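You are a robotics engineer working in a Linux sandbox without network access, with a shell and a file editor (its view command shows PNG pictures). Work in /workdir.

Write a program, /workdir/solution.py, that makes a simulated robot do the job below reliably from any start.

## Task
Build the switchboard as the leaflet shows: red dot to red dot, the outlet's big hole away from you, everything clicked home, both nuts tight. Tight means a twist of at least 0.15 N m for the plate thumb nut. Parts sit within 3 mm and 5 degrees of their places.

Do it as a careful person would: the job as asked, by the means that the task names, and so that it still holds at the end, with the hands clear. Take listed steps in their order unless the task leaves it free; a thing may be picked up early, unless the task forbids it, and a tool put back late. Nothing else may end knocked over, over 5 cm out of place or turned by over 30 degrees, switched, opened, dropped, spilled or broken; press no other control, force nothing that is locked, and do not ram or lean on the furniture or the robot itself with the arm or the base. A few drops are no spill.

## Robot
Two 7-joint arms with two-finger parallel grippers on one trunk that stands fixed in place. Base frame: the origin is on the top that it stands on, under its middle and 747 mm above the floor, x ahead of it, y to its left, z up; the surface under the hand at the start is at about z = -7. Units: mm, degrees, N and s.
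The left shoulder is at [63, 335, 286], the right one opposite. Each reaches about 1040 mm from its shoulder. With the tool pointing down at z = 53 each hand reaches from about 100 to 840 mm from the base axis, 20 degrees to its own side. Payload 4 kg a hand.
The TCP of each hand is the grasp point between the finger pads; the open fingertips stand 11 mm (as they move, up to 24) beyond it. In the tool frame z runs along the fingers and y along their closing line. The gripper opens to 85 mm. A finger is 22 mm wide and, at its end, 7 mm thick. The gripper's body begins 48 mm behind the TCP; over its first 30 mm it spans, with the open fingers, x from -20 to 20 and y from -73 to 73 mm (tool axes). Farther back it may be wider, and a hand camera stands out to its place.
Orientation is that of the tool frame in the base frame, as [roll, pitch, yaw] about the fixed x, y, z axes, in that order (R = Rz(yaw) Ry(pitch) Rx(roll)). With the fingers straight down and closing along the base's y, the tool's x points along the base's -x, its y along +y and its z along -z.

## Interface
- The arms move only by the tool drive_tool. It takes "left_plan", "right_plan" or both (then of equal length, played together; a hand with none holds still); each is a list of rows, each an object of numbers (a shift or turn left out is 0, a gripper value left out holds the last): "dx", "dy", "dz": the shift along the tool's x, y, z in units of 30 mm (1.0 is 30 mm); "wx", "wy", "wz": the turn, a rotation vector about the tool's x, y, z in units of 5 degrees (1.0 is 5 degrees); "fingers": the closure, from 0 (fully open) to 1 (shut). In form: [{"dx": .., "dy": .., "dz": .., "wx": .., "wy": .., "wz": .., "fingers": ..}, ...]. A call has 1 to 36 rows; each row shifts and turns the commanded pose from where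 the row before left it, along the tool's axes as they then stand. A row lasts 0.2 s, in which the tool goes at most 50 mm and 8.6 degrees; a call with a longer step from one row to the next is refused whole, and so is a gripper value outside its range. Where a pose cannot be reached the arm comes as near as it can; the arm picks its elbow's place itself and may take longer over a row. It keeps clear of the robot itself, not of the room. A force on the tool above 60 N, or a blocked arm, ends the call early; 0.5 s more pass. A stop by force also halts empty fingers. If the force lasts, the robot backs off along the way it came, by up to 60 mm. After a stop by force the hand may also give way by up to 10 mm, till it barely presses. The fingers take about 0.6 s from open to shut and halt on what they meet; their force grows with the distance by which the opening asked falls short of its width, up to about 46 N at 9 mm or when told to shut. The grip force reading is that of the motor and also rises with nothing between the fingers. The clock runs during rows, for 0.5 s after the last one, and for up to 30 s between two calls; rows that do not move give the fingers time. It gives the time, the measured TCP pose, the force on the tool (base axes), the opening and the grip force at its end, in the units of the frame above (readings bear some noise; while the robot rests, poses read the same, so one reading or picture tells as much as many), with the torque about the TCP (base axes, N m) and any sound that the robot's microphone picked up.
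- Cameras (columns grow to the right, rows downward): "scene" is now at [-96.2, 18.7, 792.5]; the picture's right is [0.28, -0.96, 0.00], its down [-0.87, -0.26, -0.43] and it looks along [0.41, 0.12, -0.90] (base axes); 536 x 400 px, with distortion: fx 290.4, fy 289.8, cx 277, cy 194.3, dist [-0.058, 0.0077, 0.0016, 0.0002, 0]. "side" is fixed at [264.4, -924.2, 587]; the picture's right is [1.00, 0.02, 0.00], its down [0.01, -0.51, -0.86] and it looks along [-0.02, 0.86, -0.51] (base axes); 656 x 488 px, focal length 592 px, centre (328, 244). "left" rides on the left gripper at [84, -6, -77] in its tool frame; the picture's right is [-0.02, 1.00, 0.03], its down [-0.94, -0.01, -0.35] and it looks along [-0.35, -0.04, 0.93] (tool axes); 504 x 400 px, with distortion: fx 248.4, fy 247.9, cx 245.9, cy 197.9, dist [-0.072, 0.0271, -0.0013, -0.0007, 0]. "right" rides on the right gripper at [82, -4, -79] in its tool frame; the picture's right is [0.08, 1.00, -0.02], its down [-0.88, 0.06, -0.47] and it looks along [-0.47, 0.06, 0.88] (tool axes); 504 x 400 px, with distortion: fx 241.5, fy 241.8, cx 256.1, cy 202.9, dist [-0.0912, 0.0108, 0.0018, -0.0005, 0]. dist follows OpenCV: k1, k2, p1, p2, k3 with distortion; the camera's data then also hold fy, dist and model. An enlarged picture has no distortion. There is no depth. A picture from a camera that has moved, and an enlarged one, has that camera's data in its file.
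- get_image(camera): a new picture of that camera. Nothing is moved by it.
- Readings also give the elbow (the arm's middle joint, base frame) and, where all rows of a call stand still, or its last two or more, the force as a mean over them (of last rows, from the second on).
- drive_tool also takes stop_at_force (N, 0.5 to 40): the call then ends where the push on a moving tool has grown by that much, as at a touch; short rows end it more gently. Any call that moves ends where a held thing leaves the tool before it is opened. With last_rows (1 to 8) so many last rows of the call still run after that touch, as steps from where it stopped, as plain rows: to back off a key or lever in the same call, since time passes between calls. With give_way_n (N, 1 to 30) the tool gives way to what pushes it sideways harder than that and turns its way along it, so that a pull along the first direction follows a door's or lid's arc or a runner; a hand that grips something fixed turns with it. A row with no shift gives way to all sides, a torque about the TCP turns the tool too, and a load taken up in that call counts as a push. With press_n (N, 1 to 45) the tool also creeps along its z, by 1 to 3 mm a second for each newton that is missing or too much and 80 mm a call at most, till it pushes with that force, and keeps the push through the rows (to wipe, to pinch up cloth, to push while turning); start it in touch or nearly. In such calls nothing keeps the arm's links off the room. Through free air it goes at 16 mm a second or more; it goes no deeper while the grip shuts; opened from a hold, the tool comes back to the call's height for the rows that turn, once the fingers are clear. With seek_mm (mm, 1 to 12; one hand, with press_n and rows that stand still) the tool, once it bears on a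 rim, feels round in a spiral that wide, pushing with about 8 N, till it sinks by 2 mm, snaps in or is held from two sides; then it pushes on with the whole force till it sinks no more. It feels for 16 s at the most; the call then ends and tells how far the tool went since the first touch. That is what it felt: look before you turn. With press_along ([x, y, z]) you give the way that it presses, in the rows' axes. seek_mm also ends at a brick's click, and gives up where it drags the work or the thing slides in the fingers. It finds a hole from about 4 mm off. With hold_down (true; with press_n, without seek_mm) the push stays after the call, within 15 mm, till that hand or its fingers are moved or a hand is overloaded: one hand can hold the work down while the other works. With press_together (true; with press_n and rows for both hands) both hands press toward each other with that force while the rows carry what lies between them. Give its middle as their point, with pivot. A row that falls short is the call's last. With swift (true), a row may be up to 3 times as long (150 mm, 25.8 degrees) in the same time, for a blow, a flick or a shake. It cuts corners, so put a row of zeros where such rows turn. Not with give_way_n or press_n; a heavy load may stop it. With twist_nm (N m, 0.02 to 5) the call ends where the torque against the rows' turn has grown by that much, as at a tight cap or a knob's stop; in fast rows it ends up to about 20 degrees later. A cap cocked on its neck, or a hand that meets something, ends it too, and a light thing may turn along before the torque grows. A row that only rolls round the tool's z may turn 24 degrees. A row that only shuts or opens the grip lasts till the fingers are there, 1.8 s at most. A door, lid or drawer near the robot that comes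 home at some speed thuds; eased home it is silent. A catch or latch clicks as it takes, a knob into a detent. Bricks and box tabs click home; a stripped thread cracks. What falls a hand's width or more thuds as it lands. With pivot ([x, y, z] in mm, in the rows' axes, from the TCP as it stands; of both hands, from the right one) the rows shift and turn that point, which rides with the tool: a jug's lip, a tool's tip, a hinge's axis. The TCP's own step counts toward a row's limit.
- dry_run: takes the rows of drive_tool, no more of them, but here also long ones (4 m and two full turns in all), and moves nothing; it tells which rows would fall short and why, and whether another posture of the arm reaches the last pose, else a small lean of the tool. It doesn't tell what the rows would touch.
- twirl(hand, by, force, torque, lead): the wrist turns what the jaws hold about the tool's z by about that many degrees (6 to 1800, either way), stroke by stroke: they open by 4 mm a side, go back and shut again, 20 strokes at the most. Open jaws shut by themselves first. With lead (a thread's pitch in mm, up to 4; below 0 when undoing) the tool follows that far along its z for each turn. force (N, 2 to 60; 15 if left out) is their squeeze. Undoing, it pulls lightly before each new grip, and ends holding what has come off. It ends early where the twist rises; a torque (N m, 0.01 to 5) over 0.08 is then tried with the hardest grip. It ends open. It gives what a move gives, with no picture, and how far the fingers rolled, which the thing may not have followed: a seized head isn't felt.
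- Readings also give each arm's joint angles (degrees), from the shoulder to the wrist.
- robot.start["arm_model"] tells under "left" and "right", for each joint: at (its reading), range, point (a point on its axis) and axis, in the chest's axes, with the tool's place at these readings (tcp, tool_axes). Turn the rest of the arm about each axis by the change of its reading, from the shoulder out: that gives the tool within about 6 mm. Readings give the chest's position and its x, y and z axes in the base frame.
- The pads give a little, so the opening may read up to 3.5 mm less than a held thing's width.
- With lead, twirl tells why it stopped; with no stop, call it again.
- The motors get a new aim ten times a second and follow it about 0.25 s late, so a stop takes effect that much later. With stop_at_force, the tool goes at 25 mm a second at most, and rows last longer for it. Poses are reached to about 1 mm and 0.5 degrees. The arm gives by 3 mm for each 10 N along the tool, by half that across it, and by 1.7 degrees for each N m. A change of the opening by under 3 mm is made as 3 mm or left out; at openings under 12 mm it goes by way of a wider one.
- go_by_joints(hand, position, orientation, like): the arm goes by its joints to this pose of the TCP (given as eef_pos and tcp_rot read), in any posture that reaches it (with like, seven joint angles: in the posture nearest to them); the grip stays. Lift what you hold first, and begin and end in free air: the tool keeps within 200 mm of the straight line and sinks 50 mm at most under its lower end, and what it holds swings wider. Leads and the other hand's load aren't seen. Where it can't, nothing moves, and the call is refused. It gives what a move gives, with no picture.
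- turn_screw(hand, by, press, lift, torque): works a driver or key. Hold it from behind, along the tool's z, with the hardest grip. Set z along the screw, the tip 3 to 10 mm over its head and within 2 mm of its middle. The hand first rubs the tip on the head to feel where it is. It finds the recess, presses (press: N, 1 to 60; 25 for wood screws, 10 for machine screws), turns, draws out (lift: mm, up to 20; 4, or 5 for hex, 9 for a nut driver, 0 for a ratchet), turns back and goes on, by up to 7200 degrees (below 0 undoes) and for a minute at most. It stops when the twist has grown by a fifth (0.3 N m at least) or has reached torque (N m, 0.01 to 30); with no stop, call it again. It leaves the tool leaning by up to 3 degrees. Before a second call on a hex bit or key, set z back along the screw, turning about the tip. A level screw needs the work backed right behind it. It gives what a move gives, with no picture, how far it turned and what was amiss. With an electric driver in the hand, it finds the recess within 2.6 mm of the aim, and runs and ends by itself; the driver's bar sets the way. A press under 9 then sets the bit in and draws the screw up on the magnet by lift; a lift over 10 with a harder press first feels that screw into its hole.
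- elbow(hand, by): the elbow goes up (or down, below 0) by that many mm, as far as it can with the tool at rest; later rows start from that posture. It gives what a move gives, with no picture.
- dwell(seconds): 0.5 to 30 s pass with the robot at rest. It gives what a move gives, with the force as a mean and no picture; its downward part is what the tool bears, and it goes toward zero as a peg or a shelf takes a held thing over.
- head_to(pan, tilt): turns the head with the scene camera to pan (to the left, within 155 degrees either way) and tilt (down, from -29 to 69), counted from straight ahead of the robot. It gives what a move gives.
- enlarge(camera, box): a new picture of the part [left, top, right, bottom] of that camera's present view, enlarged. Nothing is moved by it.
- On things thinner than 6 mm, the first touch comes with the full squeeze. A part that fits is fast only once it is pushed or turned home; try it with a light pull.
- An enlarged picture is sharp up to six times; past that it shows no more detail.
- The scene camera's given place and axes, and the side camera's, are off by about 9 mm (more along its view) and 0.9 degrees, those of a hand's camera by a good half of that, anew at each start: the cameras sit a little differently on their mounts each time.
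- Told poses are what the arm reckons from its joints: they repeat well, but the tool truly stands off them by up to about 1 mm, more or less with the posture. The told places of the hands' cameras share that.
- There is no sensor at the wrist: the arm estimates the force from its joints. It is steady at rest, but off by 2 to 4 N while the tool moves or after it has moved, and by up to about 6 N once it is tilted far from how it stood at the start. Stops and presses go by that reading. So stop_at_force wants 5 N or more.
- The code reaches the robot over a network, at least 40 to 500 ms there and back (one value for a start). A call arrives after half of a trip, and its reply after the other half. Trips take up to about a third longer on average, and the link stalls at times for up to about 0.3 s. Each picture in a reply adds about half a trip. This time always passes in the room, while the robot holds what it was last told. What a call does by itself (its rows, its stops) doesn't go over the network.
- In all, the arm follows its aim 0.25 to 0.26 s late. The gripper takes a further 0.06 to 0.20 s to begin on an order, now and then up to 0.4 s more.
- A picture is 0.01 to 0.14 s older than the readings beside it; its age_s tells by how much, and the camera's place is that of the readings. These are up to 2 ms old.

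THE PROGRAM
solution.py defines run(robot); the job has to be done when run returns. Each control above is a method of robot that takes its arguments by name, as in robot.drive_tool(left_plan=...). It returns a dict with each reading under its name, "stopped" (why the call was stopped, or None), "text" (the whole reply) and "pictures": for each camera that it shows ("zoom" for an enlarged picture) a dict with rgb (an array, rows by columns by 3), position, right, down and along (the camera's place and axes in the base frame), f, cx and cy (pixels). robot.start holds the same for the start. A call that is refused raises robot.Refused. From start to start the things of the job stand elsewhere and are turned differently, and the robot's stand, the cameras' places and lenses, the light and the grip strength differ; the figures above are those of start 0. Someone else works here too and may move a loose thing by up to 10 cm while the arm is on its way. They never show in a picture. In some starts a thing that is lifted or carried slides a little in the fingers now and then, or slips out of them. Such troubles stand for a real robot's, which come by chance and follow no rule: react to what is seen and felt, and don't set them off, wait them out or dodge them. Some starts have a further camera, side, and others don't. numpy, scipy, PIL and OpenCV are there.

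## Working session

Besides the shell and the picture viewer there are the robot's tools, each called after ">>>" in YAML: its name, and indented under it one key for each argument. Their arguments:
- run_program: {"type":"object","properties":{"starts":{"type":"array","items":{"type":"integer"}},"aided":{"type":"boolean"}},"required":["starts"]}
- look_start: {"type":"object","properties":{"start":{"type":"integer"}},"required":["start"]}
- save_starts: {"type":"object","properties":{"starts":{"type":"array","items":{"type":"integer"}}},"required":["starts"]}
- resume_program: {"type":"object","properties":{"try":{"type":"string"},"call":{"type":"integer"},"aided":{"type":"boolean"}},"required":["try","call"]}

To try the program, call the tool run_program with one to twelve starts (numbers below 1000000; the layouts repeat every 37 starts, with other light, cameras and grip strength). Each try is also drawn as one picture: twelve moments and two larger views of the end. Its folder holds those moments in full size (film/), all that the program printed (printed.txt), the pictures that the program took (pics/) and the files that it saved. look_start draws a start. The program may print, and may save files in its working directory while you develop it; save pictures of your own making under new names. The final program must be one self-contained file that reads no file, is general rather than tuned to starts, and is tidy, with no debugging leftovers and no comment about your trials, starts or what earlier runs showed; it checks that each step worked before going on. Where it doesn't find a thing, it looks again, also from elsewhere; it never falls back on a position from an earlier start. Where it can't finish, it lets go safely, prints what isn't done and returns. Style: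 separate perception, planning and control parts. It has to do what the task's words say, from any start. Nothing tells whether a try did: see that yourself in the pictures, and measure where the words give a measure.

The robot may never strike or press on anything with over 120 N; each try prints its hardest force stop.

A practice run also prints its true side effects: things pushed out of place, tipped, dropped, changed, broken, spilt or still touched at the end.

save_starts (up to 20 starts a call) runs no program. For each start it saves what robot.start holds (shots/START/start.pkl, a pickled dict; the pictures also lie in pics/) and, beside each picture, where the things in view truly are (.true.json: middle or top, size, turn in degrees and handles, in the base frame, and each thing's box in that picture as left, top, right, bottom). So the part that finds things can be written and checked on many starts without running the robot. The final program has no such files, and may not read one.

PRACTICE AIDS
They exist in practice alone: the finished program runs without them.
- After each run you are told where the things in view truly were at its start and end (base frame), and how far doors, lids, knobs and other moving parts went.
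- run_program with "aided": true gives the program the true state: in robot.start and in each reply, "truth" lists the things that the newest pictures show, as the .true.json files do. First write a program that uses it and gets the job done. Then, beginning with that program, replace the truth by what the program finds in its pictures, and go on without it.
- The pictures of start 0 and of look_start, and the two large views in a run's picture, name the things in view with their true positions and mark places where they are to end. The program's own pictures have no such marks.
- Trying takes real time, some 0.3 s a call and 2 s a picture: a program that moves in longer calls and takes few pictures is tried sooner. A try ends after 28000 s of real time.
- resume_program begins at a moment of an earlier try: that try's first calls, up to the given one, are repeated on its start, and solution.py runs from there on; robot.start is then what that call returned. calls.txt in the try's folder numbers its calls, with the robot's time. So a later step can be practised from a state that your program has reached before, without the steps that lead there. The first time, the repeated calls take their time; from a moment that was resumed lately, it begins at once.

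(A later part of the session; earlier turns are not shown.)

```bash
cd /workdir && cat src/c_view.py src/d_calib.py src/e_fit.py src/f_survey.py
```

```text
# =============================================================================
# Perception
# =============================================================================

def fill_hull(image, pixels, value):
    corners = np.rint(np.clip(pixels, -9999, 9999) * 16).astype(np.int32)
    cv2.fillConvexPoly(image, cv2.convexHull(corners), value, shift=4)


class View:
    """One picture with its camera. `others` are the known things about, as (pose, solids)."""

    def __init__(self, picture, joints=None, palette=None):
        self.rgb, self.joints, self.palette = picture["rgb"], joints, palette
        self.told = shift(*picture["position"])
        axes = np.array([picture["right"], picture["down"], picture["along"]]).T
        self.told[:3, :3] = Rotation.from_matrix(axes).as_matrix()
        self.pose = self.told
        self.focal = np.array([picture["f"], picture.get("fy", picture["f"])], float)
        self.centre = np.array([picture["cx"], picture["cy"]], float) - 0.5
        self.dist = picture.get("dist")
        self.size = np.array(self.rgb.shape[1::-1])
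        self.clear = np.ones(self.rgb.shape[:2], bool)
        self.others = []

    @property
    def eye(self):
        return self.pose[:3, 3]

    def colours(self):
        return Colours(self)

    def opponent(self):
        """The picture as brightness and two colour differences."""
        smooth = cv2.GaussianBlur(self.rgb.astype(np.float32), (0, 0), 1.0)
        return cv2.transform(smooth, np.array([[1 / 3] * 3, [-1.2, 0, 1.2], [-0.6, 1.2, -0.6]]))

    def depth(self, points):
        return (np.asarray(points, float) - self.eye) @ self.pose[:3, 2]

    def project(self, points):
        local = (np.asarray(points, float) - self.eye) @ self.pose[:3, :3]
        flat = local[..., :2] / np.maximum(local[..., 2:], 1.0)
        if self.dist is not None:
            r2 = np.minimum(np.sum(flat ** 2, axis=-1, keepdims=True), 2.5)
            flat = flat * (1 + self.dist[0] * r2 + self.dist[1] * r2 ** 2)
        return flat * self.focal + self.centre

    def rays(self, pixels):
        flat = (np.asarray(pixels, float) - self.centre) / self.focal
        return unit(np.concatenate([flat, np.ones_like(flat[..., :1])], -1) @ self.pose[:3, :3].T)

    def on_level(self, pixels, z):
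        """The points at height z that these pixels show."""
        rays = self.rays(pixels)
        return self.eye + rays * ((z - self.eye[2]) / np.minimum(rays[..., 2:], -1e-3))

    def cover(self, pose, solids):
        """Marks what these solids hide as not to be looked at."""
        covered = np.zeros(self.clear.shape, np.uint8)
        for solid in solids:
            corners = apply(pose, solid.corners)
            if self.depth(corners).min() > 5:
                fill_hull(covered, self.project(corners), 1)
        self.clear &= covered == 0

    def shows(self, pixels, border=0.0):
        """Which pixels lie in the picture and aren't covered by the robot."""
        inside = np.all((pixels >= border) & (pixels <= self.size - 1 - border), axis=-1)
        return inside & self.pick(self.clear, pixels)

    def pick(self, image, pixels):
        index = np.clip(np.rint(pixels), 0, self.size - 1).astype(int)
        return image[index[..., 1], index[..., 0]]

    @staticmethod
    def sample(image, pixels):
        """Interpolates an image at a 2-D array of pixels."""
        pixels = np.clip(pixels, -9999, 9999).astype(np.float32)
        return cv2.remap(image, pixels[..., 0], pixels[..., 1], cv2.INTER_LINEAR,
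                         borderMode=cv2.BORDER_REPLICATE)


def level_grid(pose, x_range, y_range, step):
    """Points of a pose's x-y plane, as an array of rows along x by columns along y."""
    x, y = np.meshgrid(np.arange(*x_range, step), np.arange(*y_range, step), indexing="ij")
    return apply(pose, np.stack([x, y, np.zeros_like(x)], -1))


def tint(rgb):
    """Brightness, blueness and greenness of a picture, all logarithmic."""
    return cv2.transform(np.log(rgb.astype(np.float32) + 4), np.array([[1 / 3] * 3, [-1, 0, 1], [-0.5, 1, -0.5]]))


def ramp(values, zero, one):
    return np.clip((values - zero) / (one - zero), 0, 1)


class Palette:
    """How a camera shows the table top and plain grey, which it sees on the arms' columns."""

    def __init__(self, views):
        def tints(points):
            return np.vstack([view.pick(tint(cv2.blur(view.rgb, (3, 3))), pixels[view.shows(pixels, 2)])
                              for view in views for pixels in [view.project(points)]])

        columns = list(itertools.product((45, 60, 75), (-345, -330, -315, 315, 330, 345), range(50, 200, 10)))
        self.grey = np.median(tints(columns), axis=0) * np.float32([0, 1, 1])
        top = tints(level_grid(np.eye(4), (0, 450), (-450, 450), 8).reshape(-1, 3)) - self.grey
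        self.table = np.median(top[top[:, 1] > np.percentile(top[:, 1], 70) / 2], axis=0)


class Colours:
    """What the pixels of a view look like; `table` and `wood` are shares from 0 to 1."""

    def __init__(self, view):
        smooth = cv2.GaussianBlur(view.rgb.astype(np.float32), (0, 0), 1.0)
        level, self.blue, self.green = cv2.split(tint(smooth) - view.palette.grey)
        usual_level, table_blue, table_green = view.palette.table
        hue = ramp(self.blue, 0.4 * table_blue, 0.65 * table_blue) * ramp(np.abs(self.green - table_green), 0.14, 0.08)
        sure = (hue > 0.99) & view.clear
        self.light = level - (np.median(level[sure]) if sure.sum() > 2000 else usual_level)
        self.table = hue * ramp(self.light, -1.5, -1.1) * ramp(self.blue, table_blue + 0.3, table_blue + 0.15)
        self.wood = ramp(self.blue, -0.15, -0.3) * ramp(np.abs(self.green + 0.03), 0.3, 0.2)


def match_patch(image, patch, near, reach):
    """Sub-pixel corner (row, column) of a patch in an image, and how well it matches."""
    low = np.maximum(np.rint(near).astype(int) - reach, 0)
    window = image[low[0]:low[0] + patch.shape[0] + 2 * reach, low[1]:low[1] + patch.shape[1] + 2 * reach]
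    if np.any(np.array(window.shape) < np.array(patch.shape) + 2):
        return near, 0.0
    score = cv2.matchTemplate(window, patch, cv2.TM_CCOEFF_NORMED)
    row, col = np.add(np.unravel_index(score[1:-1, 1:-1].argmax(), score[1:-1, 1:-1].shape), 1)
    offset = [peak_offset(*score[row - 1:row + 2, col]), peak_offset(*score[row, col - 1:col + 2])]
    return low + [row, col] + offset, score[row, col]


def peak_offset(before, peak, after):
    return np.clip(0.5 * (before - after) / np.minimum(before - 2 * peak + after, -1e-9), -0.5, 0.5)


def track_lettering(views, label):
    """Pixels of the same bits of the label's lettering in each view (NaN where not seen)."""
    step, side = 0.25, 48
    grid = level_grid(label, (-85, 85), (-55, 55), step)
    inks = []
    for view in views:
        pixels = view.project(grid)
        plan = view.sample(view.rgb.astype(np.float32).mean(axis=2), pixels)
        ink = cv2.morphologyEx(plan, cv2.MORPH_BLACKHAT, np.ones((13, 13), np.uint8))
        ink -= cv2.morphologyEx(ink, cv2.MORPH_OPEN, np.ones((45, 1), np.uint8))
        inks.append(cv2.GaussianBlur(ink * view.shows(pixels, 3), (0, 0), 1.2))
    inked = cv2.boxFilter(inks[0], -1, (side, 8 * side))[len(grid) // 2]
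    start = np.array([len(grid) // 2 - 4 * side, np.argmax(inked[side:-side]) + side // 2])
    strip = inks[0][start[0]:start[0] + 8 * side, start[1]:start[1] + side]
    tracks = np.full((len(views), 8, 2), np.nan)
    for i, (view, ink) in enumerate(zip(views, inks)):
        found, _ = match_patch(ink, strip, start, 80)
        for k in range(8):
            corner, score = match_patch(ink, strip[k * side:(k + 1) * side], found + [k * side, 0], 10)
            if score > 0.8:
                middle = grid[0, 0] + label[:3, :2] @ (corner + (side - 1) / 2) * step
                tracks[i, k] = view.project(middle)
    return tracks


class Calibration:
    """How an arm's camera mount and the zeros of its joints differ from what is told."""

    SPREAD = np.array([5.0] * 3 + [0.5] * 3 + [0.1] * 7)

    def __init__(self, model, values=np.zeros(13)):
        self.model, self.zeros = model, values[6:13]
        self.mount = shift(*values[:3]) @ turn(*values[3:6])

    def bias(self, postures):
        """The moves that take the tool from its told poses to its true ones."""
        return self.model.forward(postures + self.zeros) @ inverse(self.model.forward(postures))

    def correct(self, views):
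        for view, bias in zip(views, self.bias(np.array([view.joints for view in views]))):
            view.pose = bias @ view.told @ self.mount


def calibrate(model, views, label):
    """A calibration from views of the label, with the label's height and the remaining error in mm."""
    def misfit(values):
        Calibration(model, values).correct(views)
        points = np.array([view.on_level(track, values[13]) for view, track in zip(views, tracks)])
        middle = np.nansum(points, axis=0) / np.maximum(seen.sum(axis=0), 1)[:, None]
        return np.append(np.nan_to_num(points - middle)[..., :2], 0.25 * values[:13] / Calibration.SPREAD)

    values = np.append(np.zeros(13), label[2, 3])
    for _ in range(2):
        Calibration(model, values).correct(views)
        tracks = track_lettering(views, shift(z=values[13] - label[2, 3]) @ label)
        seen = np.isfinite(tracks[..., 0])
        values = least_squares(misfit, values, loss="soft_l1", f_scale=0.4, x_scale=[*Calibration.SPREAD, 5]).x
    errors = norm(misfit(values)[:-13].reshape(len(views), -1, 2))[seen]
    enough = np.sum(seen.sum(axis=1) >= 3) >= 9
    return Calibration(model, values), values[13], np.percentile(errors, 85) if enough else np.inf


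def first_hits(view, scene, pixels):
    """Colour, distance and face normal of what a scene of (pose, solids) shows at these pixels."""
    rays = view.rays(pixels)
    colour = np.full(len(rays), "table", dtype="U8")
    distance, normal = np.full(len(rays), np.inf), np.zeros_like(rays)
    for pose, solids in scene:
        eye, local = apply(inverse(pose), view.eye), rays @ pose[:3, :3]
        for solid in solids:
            corners = view.project(apply(pose, solid.corners))
            near = np.flatnonzero(np.all((pixels >= corners.min(axis=0)) & (pixels <= corners.max(axis=0)), axis=1))
            if len(near):
                reach, face = solid.hit(eye, local[near])
                nearer = reach < distance[near]
                hits = near[nearer]
                colour[hits], distance[hits], normal[hits] = solid.colour, reach[nearer], face[nearer] @ pose[:3, :3].T
    return colour, distance, normal


class Outline:
    """Points along the edges that a shape shows in a view, and where the picture has them."""

    SPACING = 7.0

    def __init__(self, view, pose, solids):
        self.view = view
        rows = []
        for index, solid in enumerate(solids):
            world = apply(pose, solid.core)
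            pixels, depths = view.project(world), view.depth(world)
            if depths.min() < 5:
                continue
            hull = cv2.convexHull(pixels.astype(np.float32), returnPoints=False)[:, 0]
            edges = {tuple(sorted(pair)) for pair in zip(hull, np.roll(hull, 1))} | set(solid.creases)
            for a, b in edges:
                count = min(int(norm(pixels[b] - pixels[a]) / self.SPACING + 0.75), 400)
                share = (np.arange(count) + 0.5) / max(count, 1)
                share = share * depths[a] / (share * depths[a] + (1 - share) * depths[b])
                normal = unit((pixels[b] - pixels[a])[::-1] * [1, -1])
                normal *= 1 if normal @ (pixels[a] - pixels.mean(axis=0)) >= 0 else -1
                points = solid.core[a] + share[:, None] * (solid.core[b] - solid.core[a])
                rows.append(np.column_stack([points, np.tile([*normal, solid.fillet, index, a, b], (count, 1)), share]))
        self.rows = np.vstack(rows) if rows else np.zeros((0, 10))
        self.keep(view.shows(self.pixels(pose), 4))
        self.keep(self._visible(pose, solids))
        self.found = self.pixels(pose)
        self.weight = np.zeros(len(self.rows))

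    def keep(self, which):
        self.rows = self.rows[which]

    def pixel_size(self, pose, scale=1.0):
        return self.view.depth(apply(pose, self.rows[:, :3] * scale)) / self.view.focal[0]

    def pixels(self, pose, scale=1.0):
        rounding = self.rows[:, 5] * scale / self.pixel_size(pose, scale)
        return self.view.project(apply(pose, self.rows[:, :3] * scale)) + self.rows[:, 3:5] * rounding[:, None]

    def _visible(self, pose, solids):
        """Edges that nothing hides and that part two colours or two differently lit faces."""
        scene = [(pose, solids)] + self.view.others
        pixels, normals = self.pixels(pose), self.rows[:, 3:5]
        own = norm(apply(pose, self.rows[:, :3]) - self.view.eye)
        own_colour = np.array([solid.colour for solid in solids])[self.rows[:, 6].astype(int)]
        inside = 1.5 + 1.8 * (own_colour == "mirror") / self.pixel_size(pose)
        beyond = 1.5 + 0.45 * self.rows[:, 5] / self.pixel_size(pose)
        colour, distance, face = (np.split(values, 2) for values in first_hits(
            self.view, scene, np.vstack([pixels - inside[:, None] * normals, pixels + beyond[:, None] * normals])))
        sharp = np.array([bool(solid.creases) for solid in solids])[self.rows[:, 6].astype(int)]
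        unhidden = (colour[0] == own_colour) & (np.maximum(*distance) > own - 2.5)
        return unhidden & ((colour[0] != colour[1]) | (sharp & (np.sum(face[0] * face[1], axis=1) < 0.5)))

    def search(self, pose, reach):
        """Looks across each edge, up to reach mm away, for the strongest step in colour."""
        if not len(self.rows):
            return
        pixels, normals = self.pixels(pose), self.rows[:, 3:5]
        span = int(max(reach / np.median(self.pixel_size(pose)), 3.0)) + 2
        offsets = np.arange(-span, span + 1.0)
        across = pixels[:, None] + normals[:, None] * offsets[:, None]
        along = (normals[:, ::-1] * [1, -1])[:, None]
        profile = np.mean([self.view.sample(self.view.opponent, across + k * along) for k in (-3, -1, 1, 3)], axis=0)
        step = norm(profile[:, 2:] - profile[:, :-2])
        contrast = step / np.sqrt(profile[:, 1:-1, 0] + 20)
        peak = (step[:, 1:-1] >= step[:, :-2]) & (step[:, 1:-1] >= step[:, 2:])
        merit = peak * np.minimum(contrast[:, 1:-1], 1.5) * (1 - 0.6 * (offsets[2:-2] / span) ** 2)
        rows, best = np.arange(len(step)), merit.argmax(axis=1) + 1
        fine = peak_offset(step[rows, best - 1], step[rows, best], step[rows, best + 1])
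        self.found = pixels + normals * (offsets[best + 1] + fine)[:, None]
        self.weight = np.clip((merit.max(axis=1) - 0.2) / 0.6, 0, 1)

    def errors(self, pose, scale=1.0):
        """Distance in mm of each edge point from where it was found."""
        return np.sum((self.pixels(pose, scale) - self.found) * self.rows[:, 3:5], axis=1) * self.pixel_size(pose, scale)


class Fit:
    """A pose fitted to pictures; `support` is the share of the edges that they confirm."""

    def __init__(self, views, solids, pose, slack, reaches=(3.0, 1.5, 0.8), frame=None, scale_slack=0.0):
        """slack: how far (mm, degrees) the pose may shift along and turn about the axes of frame."""
        frame = shift(*pose[:3, 3]) if frame is None else frame
        within = inverse(frame) @ pose
        slack = np.append(slack, scale_slack)
        free = np.flatnonzero(slack)
        values = np.zeros(7)

        def pose_of(v):
            return frame @ shift(*v[:3]) @ turn(*v[3:6]) @ within

        def errors(v):
            return np.concatenate([o.errors(pose_of(v), (1 + v[6]) / drawn) for o in outlines])

        for reach in reaches:
            drawn = 1 + values[6]
            shape = [solid.scaled(drawn) for solid in solids] if values[6] else solids
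            outlines = [Outline(view, pose_of(values), shape) for view in views]
            for outline in outlines:
                outline.search(pose_of(values), reach)
            weight = np.concatenate([outline.weight for outline in outlines])
            size = np.concatenate([outline.pixel_size(pose_of(values)) for outline in outlines])
            start, error = values.copy(), errors(values)
            jacobian = np.column_stack([(errors(values + 1e-3 * np.eye(7)[i]) - error) / 1e-3 for i in free])
            for tolerance in np.geomspace(reach / 2, reach / 5, 8):
                left = error + jacobian @ (values - start)[free]
                trust = weight / (1 + (left / np.maximum(tolerance, 0.7 * size)) ** 2) ** 2 / (0.5 + 2 * size) ** 2
                normal = jacobian.T @ (jacobian * trust[:, None]) + np.diag(slack[free] ** -2.0)
                values[free] -= np.linalg.solve(normal, jacobian.T @ (trust * left) + values[free] / slack[free] ** 2)
        self.pose, self.scale = pose_of(values), 1 + values[6]
        self.outlines = outlines
        confirmed = (np.abs(errors(values)) < 0.25 + 1.2 * size) & (weight > 0.15)
        self.count = int(confirmed.sum())
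        self.support = self.count / max(len(confirmed), 20)


class Plan:
    """The table as seen from above, put together from several views."""

    CELL = 2.0
    CORNER = np.array([-300.0, -1150.0])
    SHAPE = (680, 1150)

    def __init__(self, views, level):
        self.level = level
        shares = self.blend(views, self.points(level + 12), lambda view: [view.colours.table, view.colours.wood, 1])
        self.table, self.wood, self.other = shares[0], shares[1], shares[2] - shares[0] - shares[1]
        self.bare = self._bare(views)
        self.top = self.footprint(self.points()[largest_piece(self.bare)][::7])

    @classmethod
    def cells(cls, points):
        """Row and column of points."""
        return (np.asarray(points)[..., :2] - cls.CORNER) / cls.CELL

    @classmethod
    def at(cls, layer, points):
        """What a layer holds under points."""
        cells = np.clip(cls.cells(points) + 0.5, 0, np.subtract(cls.SHAPE, 1)).astype(int)
        return layer[cells[..., 0], cells[..., 1]]

    @classmethod
    def points(cls, z=0.0):
        return level_grid(shift(*cls.CORNER, z), *((0, count * cls.CELL) for count in cls.SHAPE), cls.CELL)

    @classmethod
    def footprint(cls, points):
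        mask = np.zeros(cls.SHAPE, np.uint8)
        fill_hull(mask, cls.cells(points)[:, ::-1], 1)
        return mask > 0

    @classmethod
    def depth_in(cls, mask):
        """How many mm each cell lies inside a mask."""
        return cv2.distanceTransform(mask.astype(np.uint8), cv2.DIST_L2, 5) * cls.CELL

    @classmethod
    def grown(cls, mask, by):
        """A mask grown by so many mm, or shrunk if that is below 0."""
        return cls.depth_in(~mask) <= by if by > 0 else cls.depth_in(mask) > -by

    @staticmethod
    def blend(views, points, layers_of):
        """What layers of the views show at these points, trusting steep views most; 0 where unseen."""
        total, trust = 0.0, 0.0
        for view in views:
            pixels, clear = view.project(points), view.clear.astype(np.float32)
            weight = view.shows(pixels, 1) * unit(view.eye - points)[..., 2] ** 8
            shown = view.sample(np.dstack([layer * clear for layer in layers_of(view)] + [clear]), pixels)
            total = total + np.moveaxis(shown[..., :-1], -1, 0) * weight
            trust = trust + shown[..., -1] * weight
        return np.where(trust > 0.02, total / (trust + 1e-9), 0).astype(np.float32)

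    def _bare(self, views):
        """Where any view shows the bare table."""
        points = self.points(self.level)
        seen = np.zeros(self.SHAPE, bool)
        for view in views:
            pixels = view.project(points)
            table = ndimage.binary_erosion(view.colours.table > 0.7, np.ones((2, 2)))
            seen |= view.pick(table, pixels) & view.shows(pixels, 1) & (unit(view.eye - points)[..., 2] > 0.45)
        return self.grown(self.grown(seen, -4), 4)

    def locate(self, kind, taken=()):
        """How well a long thing's top view matches at best, and its pose there, at height 0."""
        free = self.top.copy()
        for part in taken:
            free &= ~self.footprint(part.corners)
        layers = [cv2.pyrDown(layer * free) for layer in (self.table, self.wood, self.other)]
        half = int(kind.size[0] / self.CELL / 4) + 8
        best = (-np.inf, None)
        for yaw in np.arange(-180.0, 0.0, 1.5):
            drawing = np.zeros((4 * half + 1,) * 2, np.uint8)
            for solid in kind.solids:
                cells = apply(turn(z=yaw), solid.corners)[:, 1::-1] / self.CELL + 2 * half
                fill_hull(drawing, cells, 1 if solid.colour == "wood" else 2)
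            solid, around = drawing > 0, self.grown(drawing > 0, 14) & (drawing == 0)
            patterns = [around / around.sum(), (drawing == 1) / solid.sum(), (drawing == 2) / solid.sum()]
            score = sum(cv2.filter2D(layer, -1, 4 * cv2.pyrDown(pattern), borderType=cv2.BORDER_CONSTANT)
                        for layer, pattern in zip(layers, patterns)) - 1
            if score.max() > best[0]:
                cell = np.unravel_index(score.argmax(), score.shape)
                best = (score.max(), shift(*(self.CORNER + 2 * self.CELL * np.array(cell))) @ turn(z=yaw))
        return best

    def furniture(self, known):
        """Heights of what isn't of the kit: rests, leaflet, clutter, the wall and the robot's trunk."""
        explained = ~self.grown(self.top, -15)
        for corners in [part.corners for part in known] + [solid.corners for solid in TRUNK]:
            explained |= self.footprint(corners)
        explained = self.grown(explained, 5)
        x = self.points()[..., 0]
        beyond = self.depth_in(~self.top)
        wall = (beyond > 0) & (x > x[self.top].max() - 200)
        heights = np.where(wall, 700, np.clip(2 * (beyond - 100), 0, 250)).astype(np.float32)
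        heights[(self.wood > 0.4) & ~explained] = 11
        bulky = self.grown(self.grown(~self.bare & ~explained & (x > 200), -30), 45) & ~self.bare
        pieces, count = ndimage.label(bulky & ~explained)
        for piece in range(1, count + 1):
            heights = np.maximum(heights, self._bulk_heights(self.points()[pieces == piece]))
        return stand_on(heights + np.float32(self.level), np.eye(4), TRUNK)

    def _bulk_heights(self, points):
        """A wide thing is taken to slope up from its front edge, like the leaflet; a small one is a lump."""
        area = self.grown(self.footprint(points), 6)
        if np.ptp(points[:, 1]) < 250:
            return area * np.float32(100 if len(points) > 700 else 0)
        normals = np.array([turn(z=angle)[:3, 0] for angle in range(-50, 51)])
        reach = points @ normals.T
        front = np.percentile(reach, 0.5, axis=0)
        best = np.argmax(np.sum(reach < front + 10, axis=0))
        return (area * np.clip(1.6 * (self.points() @ normals[best] - front[best] + 10), 0, 280)).astype(np.float32)


def largest_piece(mask):
    pieces, _ = ndimage.label(mask)
    return pieces == np.argmax(np.bincount(pieces.ravel())[1:]) + 1


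def stand_on(heights, pose, solids):
    """Raises a plan of heights to the tops of these solids."""
    for solid in solids:
        corners = apply(pose, solid.corners)
        cells = Plan.cells(corners)
        low = np.maximum(cells.min(axis=0).astype(int), 0)
        high = np.maximum(cells.max(axis=0).astype(int) + 2, 0)
        patch = heights[low[0]:high[0], low[1]:high[1]]
        if patch.size:
            tops = np.full(patch.shape, -np.inf, np.float32)
            fill_hull(tops, (cells - low)[:, ::-1], float(corners[:, 2].max()))
            np.maximum(patch, tops, out=patch)
    return heights


def red_dot_first(views, part):
    """A long part's pose, turned so that its red dot lies where its shape has it."""
    dot = next(solid for solid in part.kind.solids if solid.colour == "red").corners.mean(axis=0)
    ring = np.array([turn(z=angle)[:3, 0] for angle in range(0, 360, 30)])

    def redness(pose):
        steps = []
        for view in views:
            pixels = view.project(apply(pose, dot + np.array([2.0, 7.0])[:, None, None] * ring))
            if view.shows(pixels, 1).all():
                inner, outer = np.median(view.sample(view.colours.green + view.colours.blue / 2, pixels), axis=1)
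                steps.append(outer - inner)
        return np.percentile(steps, 75) if steps else 0.1

    return max((part.pose, part.pose @ turn(z=180)), key=redness)
```

```bash
cd /workdir && cat src/g_recognise.py src/h_scene.py src/k_kin.py src/l_room.py
```

```text
# Logarithmic ranges: brightness against the table's and blueness, first on upright faces, which mirror
# the table, then on level ones; last the greenness.
LOOKS = {
    "white": ((-0.5, 3.0), (-0.15, 0.12), (0.3, 3.0), (-0.12, 0.1), (-0.03, 0.03)),
    "dark": ((-4.0, -0.85), (-0.1, 0.35), (-2.0, -0.35), (-0.1, 0.1), (-0.05, 0.06)),
    "hole": ((-4.0, -0.6), (-1.0, 0.4), (-4.0, -0.5), (-1.0, 0.4), (-0.2, 0.2)),
    "pocket": ((-4.0, -0.6), (-2.0, 0.2), (-4.0, -0.2), (-2.0, 0.2), (-0.1, 1.0)),
    "steel": ((-0.8, 0.6), (-0.12, 0.3), (-0.3, 1.5), (-0.12, 0.08), (-0.04, 0.04)),
    "mirror": ((-0.9, 0.6), (-0.12, 0.4), (-0.6, 1.2), (-0.12, 0.2), (-0.06, 0.06)),
    "grey": ((-1.5, -0.4), (-0.15, 0.2), (-0.3, 0.4), (-0.07, 0.07), (-0.04, 0.04)),
    "cream": ((-0.7, 0.5), (-0.4, -0.12), (-0.2, 1.0), (-0.3, -0.08), (-0.02, 0.12)),
    "green": ((-2.0, 1.0), (0.0, 0.7), (-1.0, 1.0), (-0.1, 0.5), (0.16, 2.0)),
    "blue": ((-2.0, 1.0), (0.5, 3.0), (-1.0, 1.0), (0.5, 3.0), (-0.3, 0.16)),
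    "red": ((-2.0, 1.0), (-3.0, 0.0), (-1.0, 1.0), (-3.0, -0.2), (-2.0, -0.22)),
    "wood": ((-2.0, 0.0), (-1.2, -0.1), (-1.2, 0.4), (-1.3, -0.25), (-0.2, 0.12)),
    "brass": ((-2.0, 2.0), (-3.0, -0.4), (-1.0, 2.0), (-3.0, -0.3), (0.0, 1.0)),
    "print": ((-4.0, 3.0), (-3.0, 3.0), (-4.0, 3.0), (-3.0, 3.0), (-3.0, 3.0)),
}
COLOURS = np.array(sorted([*LOOKS, "table"]))


class Evidence:
    """How much better each colour would explain each bit of a view than the known things do."""

    STRIDE = 3

    def __init__(self, view):
        self.view = view
        coarse = np.s_[::self.STRIDE, ::self.STRIDE]
        colours = view.colours
        light, blue, green, table, wood = (layer[coarse].ravel() for layer in (
            colours.light, colours.blue, colours.green, colours.table, colours.wood))
        self.shape = view.clear[coarse].shape
        self.pixels = np.indices(self.shape)[::-1].reshape(2, -1).T * float(self.STRIDE)

        def within(values, limits, soft):
            return ramp(values, limits[0] - soft, limits[0]) * ramp(values, limits[1] + soft, limits[1])

        def match(colour):
            if colour == "table":
                return [np.maximum(table * ramp(light, -1.2, -0.8), wood / 2)] * 2
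            looks = LOOKS[colour]
            return [within(light, looks[k], 0.3) * within(blue, looks[k + 1], 0.1) * within(green, looks[4], 0.06)
                    for k in (0, 2)]

        matches = np.array([match(colour) for colour in COLOURS])
        colour, self.distance, normal = first_hits(view, view.others, self.pixels)
        known = matches[COLOURS.searchsorted(colour), :, np.arange(len(colour))].max(axis=1)
        self.gains = (matches - np.maximum(known, 0.15)) * view.clear[coarse].ravel()

    def oddness(self, kinds):
        """A picture of how much each bit looks like a part of these kinds that isn't known yet."""
        colours = {solid.colour for kind in kinds for solid in kind.solids[:2]} - {"mirror"}
        odd = self.gains[COLOURS.searchsorted(list(colours))].max(axis=(0, 1)).reshape(self.shape)
        return np.kron(odd.clip(0), np.ones((self.STRIDE,) * 2, np.float32))[:self.view.size[1], :self.view.size[0]]

    def rough_scores(self, kind, poses, share):
        """The area that a part would explain at each pose, from a share of its specks."""
        points, normals, colours = (values[:int(share * len(values))] for values in kind.specks)
        local = inverse(self.view.pose) @ poses
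        seen = apply(local, points)
        cells = np.rint((seen[..., :2] / seen[..., 2:] * self.view.focal + self.view.centre) / self.STRIDE)
        inside = np.all((cells >= 0) & (cells < self.shape[::-1]), axis=-1)
        index = np.where(inside, cells @ [1, self.shape[1]], 0).astype(int)
        distance = np.sqrt(np.einsum("npi,npi->np", seen, seen))
        eyes = -np.einsum("ni,nij->nj", local[:, :3, 3], local[:, :3, :3])
        area = np.maximum(eyes @ normals.T - np.sum(points * normals, axis=1), 0) / distance
        level = poses[:, 2, :3] @ unit(normals).T > 0.75
        gain = self.gains[COLOURS.searchsorted(colours), level.astype(int), index]
        return np.sum(gain * area * (inside & (distance < self.distance[index] + 2)), axis=1) / share

    def score(self, kind, pose):
        """The area that a part at a pose explains, and the area that it shows."""
        colour, distance, normal = first_hits(self.view, [(pose, kind.solids)], self.pixels)
        shown = np.flatnonzero((distance < self.distance + 2) & self.view.shows(self.pixels))
        area = (self.STRIDE * self.view.depth(pose[:3, 3]) / self.view.focal[0]) ** 2
        gain = self.gains[COLOURS.searchsorted(colour[shown]), (normal[shown, 2] > 0.75).astype(int), shown]
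        return np.array([gain.sum(), len(shown)]) * area


class Sighting:
    """A guess at a part, fitted to the edges in some views, and how well the views bear it out."""

    def __init__(self, evidence, kind, pose, slack, axes=np.eye(4)):
        frame = axes.copy()
        frame[:3, 3] = apply(pose, kind.middle)
        fit = Fit([each.view for each in evidence], kind.solids, pose, slack, (2.5, 1.2, 0.8), frame)
        self.kind, self.pose, self.support = kind, fit.pose, fit.support
        score, area = sum(each.score(kind, fit.pose) for each in evidence)
        self.match = score / max(area, 100.0)
        self.merit = score * (0.3 + self.support)
        self.edges = fit.count * fit.support

    @property
    def sure(self):
        return self.match > 0.35 and self.support > 0.68

    @property
    def likely(self):
        return self.match > 0.2 and self.support > 0.52


def climb(evidence, kind, seeds, spread, keep, axes=np.eye(4)):
    """Improves the best of some poses by chance steps of some spread along and about the axes.

    Returns the best score and pose.
    """
    def scores_of(poses, share):
        chunks = np.array_split(poses, len(poses) // 120 + 1)
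        return sum(np.concatenate([each.rough_scores(kind, chunk, share) for chunk in chunks]) for each in evidence)

    chance = np.random.default_rng(0)
    poses = seeds[np.argsort(-scores_of(seeds, 0.2))[:keep]]
    for size in np.geomspace(1, 0.15, 9):
        tries = max(24, 90 // len(poses))
        steps = chance.normal(size=(len(poses) * tries, 6)) * spread * size
        steps[::tries] = 0
        moved = np.repeat(poses @ shift(*kind.middle), tries, axis=0)
        moved[:, :3, :3] = turns(steps[:, 3:] @ axes[:3, :3].T)[:, :3, :3] @ moved[:, :3, :3]
        moved[:, :3, 3] += steps[:, :3] @ axes[:3, :3].T
        moved = moved @ shift(*-kind.middle)
        scores = scores_of(moved, 0.35 if size > 0.4 else 1.0).reshape(-1, tries)
        best = np.arange(len(poses)) * tries + scores.argmax(axis=1)
        poses = moved[best[np.argsort(-scores.max(axis=1))[:max(2, int(0.75 * len(poses)))]]]
    return scores.max(), poses[0]


def scattered(pose, kind, spread, count):
    """Poses strewn about one, up to some spread along and about its level axes."""
    steps = np.random.default_rng(0).uniform(-1, 1, (count, 6)) * spread
    frame = shift(*apply(pose, kind.middle)) @ turn(z=heading(pose[:3, 0]))
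    return frame @ turns(steps[:, 3:], steps[:, :3]) @ inverse(frame) @ pose


def resting_poses(kind, point):
    """For each face that a part can lie on, poses turned every way about a point of its support."""
    faces = [np.eye(4), turn(x=90), turn(x=180)] + ([turn(y=90), turn(y=-90), turn(x=-90)] if kind.turns else [])
    places = turns([(0, 0, yaw) for yaw in range(0, 360, 20) for _ in range(5)],
                   point + np.tile([(0, 0, 0), (6, 0, 0), (-6, 0, 0), (0, 6, 0), (0, -6, 0)], (18, 1)))
    lying = [face @ shift(*-kind.middle) for face in faces]
    return [places @ shift(z=-apply(pose, kind.corners)[:, 2].min()) @ pose for pose in lying]


def look_alikes(kind):
    """Turns that leave a part looking much the same."""
    if not kind.in_row:
        changes = [np.eye(4), turn(y=180)]
    else:
        changes = [turn(z=angle) for angle in range(0, 360, 90 if kind.size[0] > kind.size[1] else 180)]
    return [shift(*kind.middle) @ change @ shift(*-kind.middle) for change in changes]


def recognise(views, kinds, point, anyhow=False):
    """The likeliest small part that lies flat on a point, or else leans there anyhow."""
    def sighting(kind, pose):
        return Sighting(evidence, kind, pose, (3, 3, 1, 5, 5, 6))

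    evidence = [Evidence(view) for view in views]
    starts = sorted(((kind, seeds) for kind in kinds for seeds in resting_poses(kind, point)),
                    key=lambda start: -sum(each.rough_scores(*start, 0.2) for each in evidence).max())
    guesses = [(*climb(evidence, kind, seeds, (3.5, 3.5, 0.5, 0, 0, 10), 4), kind) for kind, seeds in starts[:16]]
    if anyhow:
        places = point + np.random.default_rng(0).uniform((-9, -9, -8), (9, 9, 30), (3000, 3))
        for kind in kinds:
            seeds = poses_of(Rotation.random(3000, 0), places) @ shift(*-kind.middle)
            guesses.append((*climb(evidence, kind, seeds, (3, 3, 3, 12, 12, 12), 50), kind))
    guesses.sort(key=lambda guess: -guess[0])
    best = max((sighting(kind, pose) for _, pose, kind in guesses[:6]), key=lambda each: each.merit)
    poses = [best.pose @ change for change in look_alikes(best.kind)]
    family = [kind for kind in kinds if np.array_equal(kind.grip_size, best.kind.grip_size)]
    if not best.kind.in_row:
        return max((sighting(best.kind, pose) for pose in poses),
                   key=lambda each: each.edges * (1 + 0.03 * each.pose[2, 2]))
    return sighting(*max(itertools.product(family, poses),
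                         key=lambda guess: sum(each.score(*guess)[0] for each in evidence)))


def follow(views, kind, pose, slack, axes=np.eye(4)):
    """A sighting of a part that should be within about some slack of a pose."""
    evidence = [Evidence(view) for view in views]
    sighting = Sighting(evidence, kind, pose, slack, axes)
    if sighting.support > 0.85:
        return sighting
    _, pose = climb(evidence, kind, np.array([pose] * 4), 1.5 * np.array(slack), 4, axes)
    return max(sighting, Sighting(evidence, kind, pose, slack, axes), key=lambda each: each.merit)


def find_long_part(views, kind, pose):
    """The likeliest pose of the grid or the plate, which has been moved or has fallen from a pose."""
    evidence = [Evidence(view) for view in views]
    seeds = np.vstack([scattered(pose, kind, (110, 110, 6, 8, 0, 25), 4000),
                       scattered(shift(z=-25) @ pose, kind, (25, 35, 35, 30, 10, 10), 4000)])
    return climb(evidence, kind, seeds, (10, 4, 4, 8, 2, 2), 40, pose)[1]


class Scene:
    """What is known of the table and of the things on it. A part in a hand isn't listed."""

    def __init__(self, plan, kinds, box_pose):
        self.level, self.top, self.kinds = plan.level, plan.top, kinds
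        self.box = Part(kinds["box"], box_pose, fitted=True)
        self.parts = [self.box]
        self.furniture = plan.furniture(self.parts)

    def named(self, name):
        return [part for part in self.parts if part.kind.name == name]

    def loose(self, name):
        return [part for part in self.named(name) if not part.fitted]

    def surplus(self, name):
        """How many more parts of a kind are known than the kit has."""
        return len(self.named(name)) - sum(step.name == name for step in STEPS)

    def missing(self, long):
        return [kind for name, kind in self.kinds.items() if kind.long == long and self.surplus(name) < 0]

    def heights(self, without=None):
        heights = self.furniture.copy()
        for part in self.parts:
            if part is not without:
                stand_on(heights, part.pose, part.kind.solids)
        return heights

    def dress(self, views, *without):
        """Tells the views which known things they may show."""
        for view in views:
            view.others = [(part.pose, part.kind.solids) for part in self.parts if part not in without]
        return views

    def seat(self, step):
        """The pose of a step's part when it is fitted."""
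        base = self.named(step.base)[0]
        return base.pose @ shift(step.x * base.kind.scale, 0, step.z * base.kind.scale)

    def align(self, view, base):
        """Corrects the pose of the box, or of the grid with all that is clicked into it, from a view."""
        base = self.named(base)[0]
        clicked = [step.name for step in STEPS if step.clicks and step.base == base.kind.name]
        group = [base] + [part for part in self.parts if part.fitted and part.kind.name in clicked]
        solids = [solid.moved(inverse(base.pose) @ part.pose) for part in group for solid in part.kind.solids]
        fit = Fit(self.dress([view], *group), solids, base.pose, (1.5, 1.5, 0.3, 0, 0, 0.4), (2.0, 1.0, 0.6), base.pose)
        log('align', base.kind.name, (inverse(base.pose) @ fit.pose)[:3, 3], round(turn_of(inverse(base.pose) @ fit.pose)[2], 2), round(fit.support, 2), fit.count)
        if fit.support > 0.5:
            change = fit.pose @ inverse(base.pose)
            for part in self.parts if base is self.box else group:
                part.pose = change @ part.pose if part.fitted else part.pose
        return fit.support > 0.5

    def forget_moved(self, views):
        """Drops the loose parts that the views show to be no longer at their places."""
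        for part in [part for part in self.parts if not part.fitted]:
            showing = [view for view in views if view.shows(view.project(part.corners), 2).mean() > 0.7]
            if showing:
                view = min(showing, key=lambda view: norm(view.eye - part.middle))
                score, area = Evidence(*self.dress([view], part)).score(part.kind, part.pose)
                log('still', part.kind.name, round(score / max(area, 1), 2))
                if area > 200 and score < 0.25 * area:
                    self.parts.remove(part)

    def odd_places(self, views):
        """Points of the table, or of things on it, where the views show something like a missing small part."""
        kinds, points = self.missing(long=False), Plan.points()
        points[..., 2] = cv2.medianBlur(self.heights(), 5)
        odd = Plan.blend(self.dress(views), points + 12 * UP, lambda view: [Evidence(view).oddness(kinds)])[0]
        tall = self.furniture > self.level + 13
        odd = cv2.GaussianBlur(odd * (Plan.grown(self.top, -10) & ~tall), (0, 0), 6 / Plan.CELL)
        odd *= np.interp(Plan.depth_in(self.top & ~(tall & (points[..., 0] > 200))), (0, 70), (0.45, 1))
        places = []
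        while odd.max() > 0.13 and len(places) < 24:
            cell = np.unravel_index(odd.argmax(), odd.shape)
            distance = norm(points[..., :2] - points[cell][:2])
            weights = np.maximum(odd - 0.4 * odd[cell], 0)[distance < 26]
            places.append(np.append(np.average(points[distance < 26], 0, weights)[:2], points[cell][2]))
            log('odd', places[-1], round(float(odd[cell]), 2))
            odd[norm(points[..., :2] - places[-1][:2]) < 30] = 0
        return places


# =============================================================================
# Planning
# =============================================================================

class ArmModel:
    """Kinematics of one arm, from the model that the robot tells."""

    SWIVELS = np.radians([0.0, 15, -15, 30, -30])[:, None]

    def __init__(self, model, chest):
        self.low, self.high = np.array(model["range"], float).T
        self.points, self.axes = np.zeros((7, 3)), np.zeros((7, 3))
        frame = chest.copy()
        for i, (point, axis) in enumerate(zip(np.array(model["point"]), np.array(model["axis"]))):
            self.points[i], self.axes[i] = apply(frame, point), unit(frame[:3, :3] @ axis)
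            frame = frame @ shift(*point) @ turn(*(-axis * model["at"][i])) @ shift(*-point)
        tool = shift(*model["tcp"])
        tool[:3, :3] = Rotation.from_matrix(np.array(model["tool_axes"]).T).as_matrix()
        self.tool = frame @ tool
        self.shoulder = np.array([*self.points[0, :2], self.points[1, 2]])
        self.upper, self.fore = np.diff(self.points[[1, 3, 5], 2])
        self.hand = self.tool[2, 3] - self.points[5, 2]
        self.signs = np.sign(self.axes.sum(axis=1))

    def forward(self, postures):
        """Tool poses for rows of joint angles."""
        frames = np.eye(4)
        for point, axis, angles in zip(self.points, self.axes, postures.T):
            frames = frames @ turns(np.outer(angles, axis), point) @ shift(*-point)
        return frames @ self.tool

    def postures(self, poses):
        """For each tool pose the easiest elbow-up posture and its strain, which is inf out of reach."""
        reach = (poses[:, :3, 3] - self.hand * poses[:, :3, 2] - self.shoulder)[:, None]
        span, along = norm(reach)[..., None], unit(reach)
        foot = (self.upper ** 2 - self.fore ** 2 + span ** 2) / (2 * span)
        above = unit(UP - along * along[..., 2:])
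        out = above * np.cos(self.SWIVELS) + np.cross(along, above) * np.sin(self.SWIVELS)
        elbow = foot * along + np.sqrt(np.maximum(self.upper ** 2 - foot ** 2, 1.0)) * out
        upper, fore = unit(elbow), unit(reach - elbow)
        hinge = unit(np.cross(upper, fore))
        shoulder = self._zyz(np.stack([np.cross(hinge, upper), hinge, upper], -1))
        shoulder = np.where(np.abs(shoulder[..., 2:]) > 90, shoulder * [1, -1, 1] + [180, 0, 180], shoulder)
        wrist = np.stack([np.cross(hinge, fore), hinge, fore], -2) @ poses[:, None, :3, :3] @ self.tool[:3, :3].T
        bend = angle_between(upper, fore)[..., None]
        postures = wrap(np.concatenate([shoulder, bend, self._zyz(wrist)], -1) * self.signs)
        strain = self.strain(postures)
        return postures[np.arange(len(poses)), strain.argmin(axis=1)], strain.min(axis=1)

    def strain(self, postures):
        """How awkward postures are: near a stop, nearly stretched, or with twisted links."""
        room = np.minimum(postures - self.low, self.high - postures)
        room[..., 3] = np.minimum(room[..., 3] * 3, (postures[..., 3] - 14) / 1.5)
        room[..., 5] = np.minimum(room[..., 5], postures[..., 5] - 10)
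        margin = room.min(axis=-1)
        twist = 0.3 * np.abs(postures[..., 2]) + 0.1 * np.abs(postures[..., 4])
        return np.where(margin < 1.5, np.inf, 3 * np.maximum(0, 20 - margin) + twist)

    def stretched(self, posture):
        """A like posture with the hand pointing down, well away from the column."""
        return np.array([posture[0] - posture[2] / 2, 22, 0, 108, 0, 50, posture[6]])

    @staticmethod
    def effort(before, after):
        """About how many seconds it takes from one posture to another."""
        return np.max(np.abs(after - before) / [25, 25, 80, 25, 40, 40, 40], axis=-1)

    @staticmethod
    def _zyz(frames):
        return np.degrees(np.stack([np.arctan2(frames[..., 1, 2], frames[..., 0, 2]),
                                    np.arccos(np.clip(frames[..., 2, 2], -1, 1)),
                                    np.arctan2(frames[..., 2, 1], -frames[..., 2, 0])], -1))


class Room:
    """How high things stand at each place of the table."""

    WRIST = np.outer(np.linspace(-175, -340, 8), UP)

    def __init__(self, scene, without=None):
        self.heights = scene.heights(without)
        self._grown = {}

    def headroom(self, points, radius):
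        """How far points are above all that stands within radius of them."""
        if radius not in self._grown:
            steps = round(radius / Plan.CELL)
            square = round(0.41 * steps)
            cross = cv2.getStructuringElement(cv2.MORPH_CROSS, (3, 3))
            self._grown[radius] = cv2.dilate(cv2.dilate(self.heights, cross, iterations=steps - square),
                                             np.ones((2 * square + 1,) * 2))
        return points[..., 2] - Plan.at(self._grown[radius], points)

    def finger_room(self, poses, width, radius=2):
        return self.headroom(apply(poses, hand_points(round(width))[0]), radius).min(axis=-1)

    def hand_room(self, poses, width):
        """Room to spare under the hand's body and the wrist."""
        return np.minimum(self.headroom(apply(poses, hand_points(round(width))[1]), 6).min(axis=-1) - 5,
                          self.headroom(apply(poses, self.WRIST), 58).min(axis=-1) - 55)

    def spare(self, poses, width, load=None):
        """Room under all of the hand and under what it holds."""
        spare = np.minimum(self.finger_room(poses, width, 6), self.hand_room(poses, width) + 5)
        if load:
            spare = np.minimum(spare, self.headroom(apply(poses @ load.within, load.kind.skin), 6).min(axis=-1))
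        return spare

    def in_sight(self, eyes, target):
        """Whether nothing stands between eyes and a target."""
        line = target + (eyes - target)[:, None] * np.linspace(0.05, 1, 60)[:, None]
        return self.headroom(line, 2).min(axis=-1) > 0


def routes(arm, room, goal):
    """Ways for an arm's tool to a goal that clear the room, the lowest first.

    Each follows the joints from one posture to the other, so that none runs into a stop,
    and begins and ends straight up or down.
    """
    model, start = arm.model, arm.aim
    (posture,), (strain,) = model.postures(goal[None])
    if strain == np.inf:
        return
    first, last = model.stretched(arm.joints), model.stretched(posture)
    high_ways = []
    for vias in ([], [first], [last], [first, last]):
        poses = joint_path(model, [arm.joints, *vias, posture], start, goal)
        natural = poses[:, 2, 3]
        least = natural - room.spare(poses, arm.width, arm.load) + 12
        least[[0, -1]] = np.maximum(least, natural)[[0, -1]]
        for floor in [least] * bool(arm.load) + [np.maximum(least, natural)]:
            way = [*lifted(poses, floor, 25.0 if arm.load else 40.0), goal]
            if least.max() < max(start[2, 3], goal[2, 3]) + 70:
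                yield way
            else:
                high_ways.append((floor.max(), way))
    yield from (way for _, way in sorted(high_ways, key=lambda entry: entry[0]))


def joint_path(model, postures, start, goal):
    """Closely spaced tool poses through some postures, made to begin at start and end at goal."""
    poses = model.forward(np.vstack([np.linspace(before, after, int(40 * model.effort(before, after)) + 2)
                                     for before, after in zip(postures, postures[1:])]))
    share = np.linspace(0, 1, len(poses))[:, None]
    off = inverse(poses[[0, -1]]) @ np.array([start, goal])
    weights = np.hstack([1 - share, share])
    return poses @ turns(weights @ turn_of(off), weights @ off[:, :3, 3])


def lifted(poses, floor, step):
    """The poses in steps of about one row, at heights that rise once over a floor and sink again."""
    def steps():
        between = inverse(poses[:-1]) @ poses[1:]
        return norm(between[:, :3, 3]), norm(turn_of(between))

    lengths, angles = steps()
    way = np.append(0, np.cumsum(lengths + 2 * angles))
    heights = np.max(floor - 0.6 * np.maximum(np.abs(way[:, None] - way) - 25, 0), axis=1)
    poses = poses.copy()
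    poses[:, 2, 3] = np.minimum(np.maximum.accumulate(heights), np.maximum.accumulate(heights[::-1])[::-1])
    lengths, angles = steps()
    rows = np.append(0, np.cumsum(np.maximum(lengths / step, angles / 7.5) + 1e-6))
    marks = np.interp(np.linspace(0, rows[-1], int(rows[-1]) + 2), rows, np.arange(len(rows)))[1:-1]
    between = [blend(poses[int(mark)], poses[int(mark) + 1], mark % 1) for mark in marks]
    return [poses[0], poses[0], *between, poses[-1], poses[-1]]


class Viewpoints:
    """A spread of tool poses from which an arm's camera has a free view of a target."""

    def __init__(self, arm, room, target, distances, lowest_angle=24.0):
        draw = functools.partial(np.random.default_rng(0).uniform, size=1200)
        angles = np.column_stack([draw(0, 360), draw(155, 205), draw(-28, 32)])
        poses = poses_of(Rotation.from_euler("ZXY", angles, degrees=True))
        slopes = np.tan(np.radians([draw(-lowest_angle, -2), draw(-26, 26), draw(45, 45)])).T
        outward = -np.einsum("nij,nj->ni", poses[:, :3, :3], unit(slopes))
        eyes = target + outward * draw(*distances)[:, None]
        poses[:, :3, 3] = eyes - poses[:, :3, :3] @ arm.lens.eye
        postures, strain = arm.model.postures(poses)
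        strain += np.abs(postures[:, 2]) / 2 + np.maximum(12 - postures[:, 1], 0)
        strain += np.maximum(arm.side * postures[:, 0] - 70, 0) / 2
        good = np.flatnonzero((strain < 60) & (outward[:, 2] > 0.55) & room.in_sight(eyes, target))
        body = apply(poses[good], hand_points(85)[1][::4])
        good = good[(room.finger_room(poses[good], 85, 6) > 25) & (room.hand_room(poses[good], 85) > 20)
                    & (room.headroom(body, 24).min(axis=-1, initial=99) > 10)]
        self.arm, self.poses, self.postures, self.strain = arm, poses[good], postures[good], strain[good]
        self.outward, self.eyes = outward[good], eyes[good]

    def ranked(self, penalty):
        """The poses, those first that are soon reached and have a low penalty."""
        cost = self.arm.model.effort(self.arm.joints, self.postures) + 0.06 * self.strain + penalty
        return self.poses[np.argsort(cost)]

    def unlike(self, views, target):
        """Steep poses first if there are no views yet, else those from a new direction."""
        if not views:
            return self.ranked(0.3 * np.maximum(angle_between(self.outward, UP) - 12, 0))
        novelty = np.min([angle_between(self.outward, view.eye - target) for view in views], axis=0)
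        return self.ranked(0.4 * np.maximum(42 - novelty, 0))

    def most_varied(self, views):
        """Poses that differ most from these views in place and in turn."""
        axes = (self.poses @ self.arm.lens.pose)[:, :3, :3]
        novelty = np.min([norm(self.eyes - view.eye) / 3 + angle_between(axes[..., 2], view.pose[:3, 2])
                          + angle_between(axes[..., 0], view.pose[:3, 0]) / 2 for view in views], axis=0)
        return self.ranked(-0.15 * novelty)


def sweep_pose(arm, bearing, height=330.0):
    """A pose high over the table, so many degrees round to the arm's own side."""
    place = arm.model.shoulder + 380 * turn(z=arm.side * bearing)[:3, 0]
    return pointing_down([*place[:2], height], arm.side * (bearing + 90))
```

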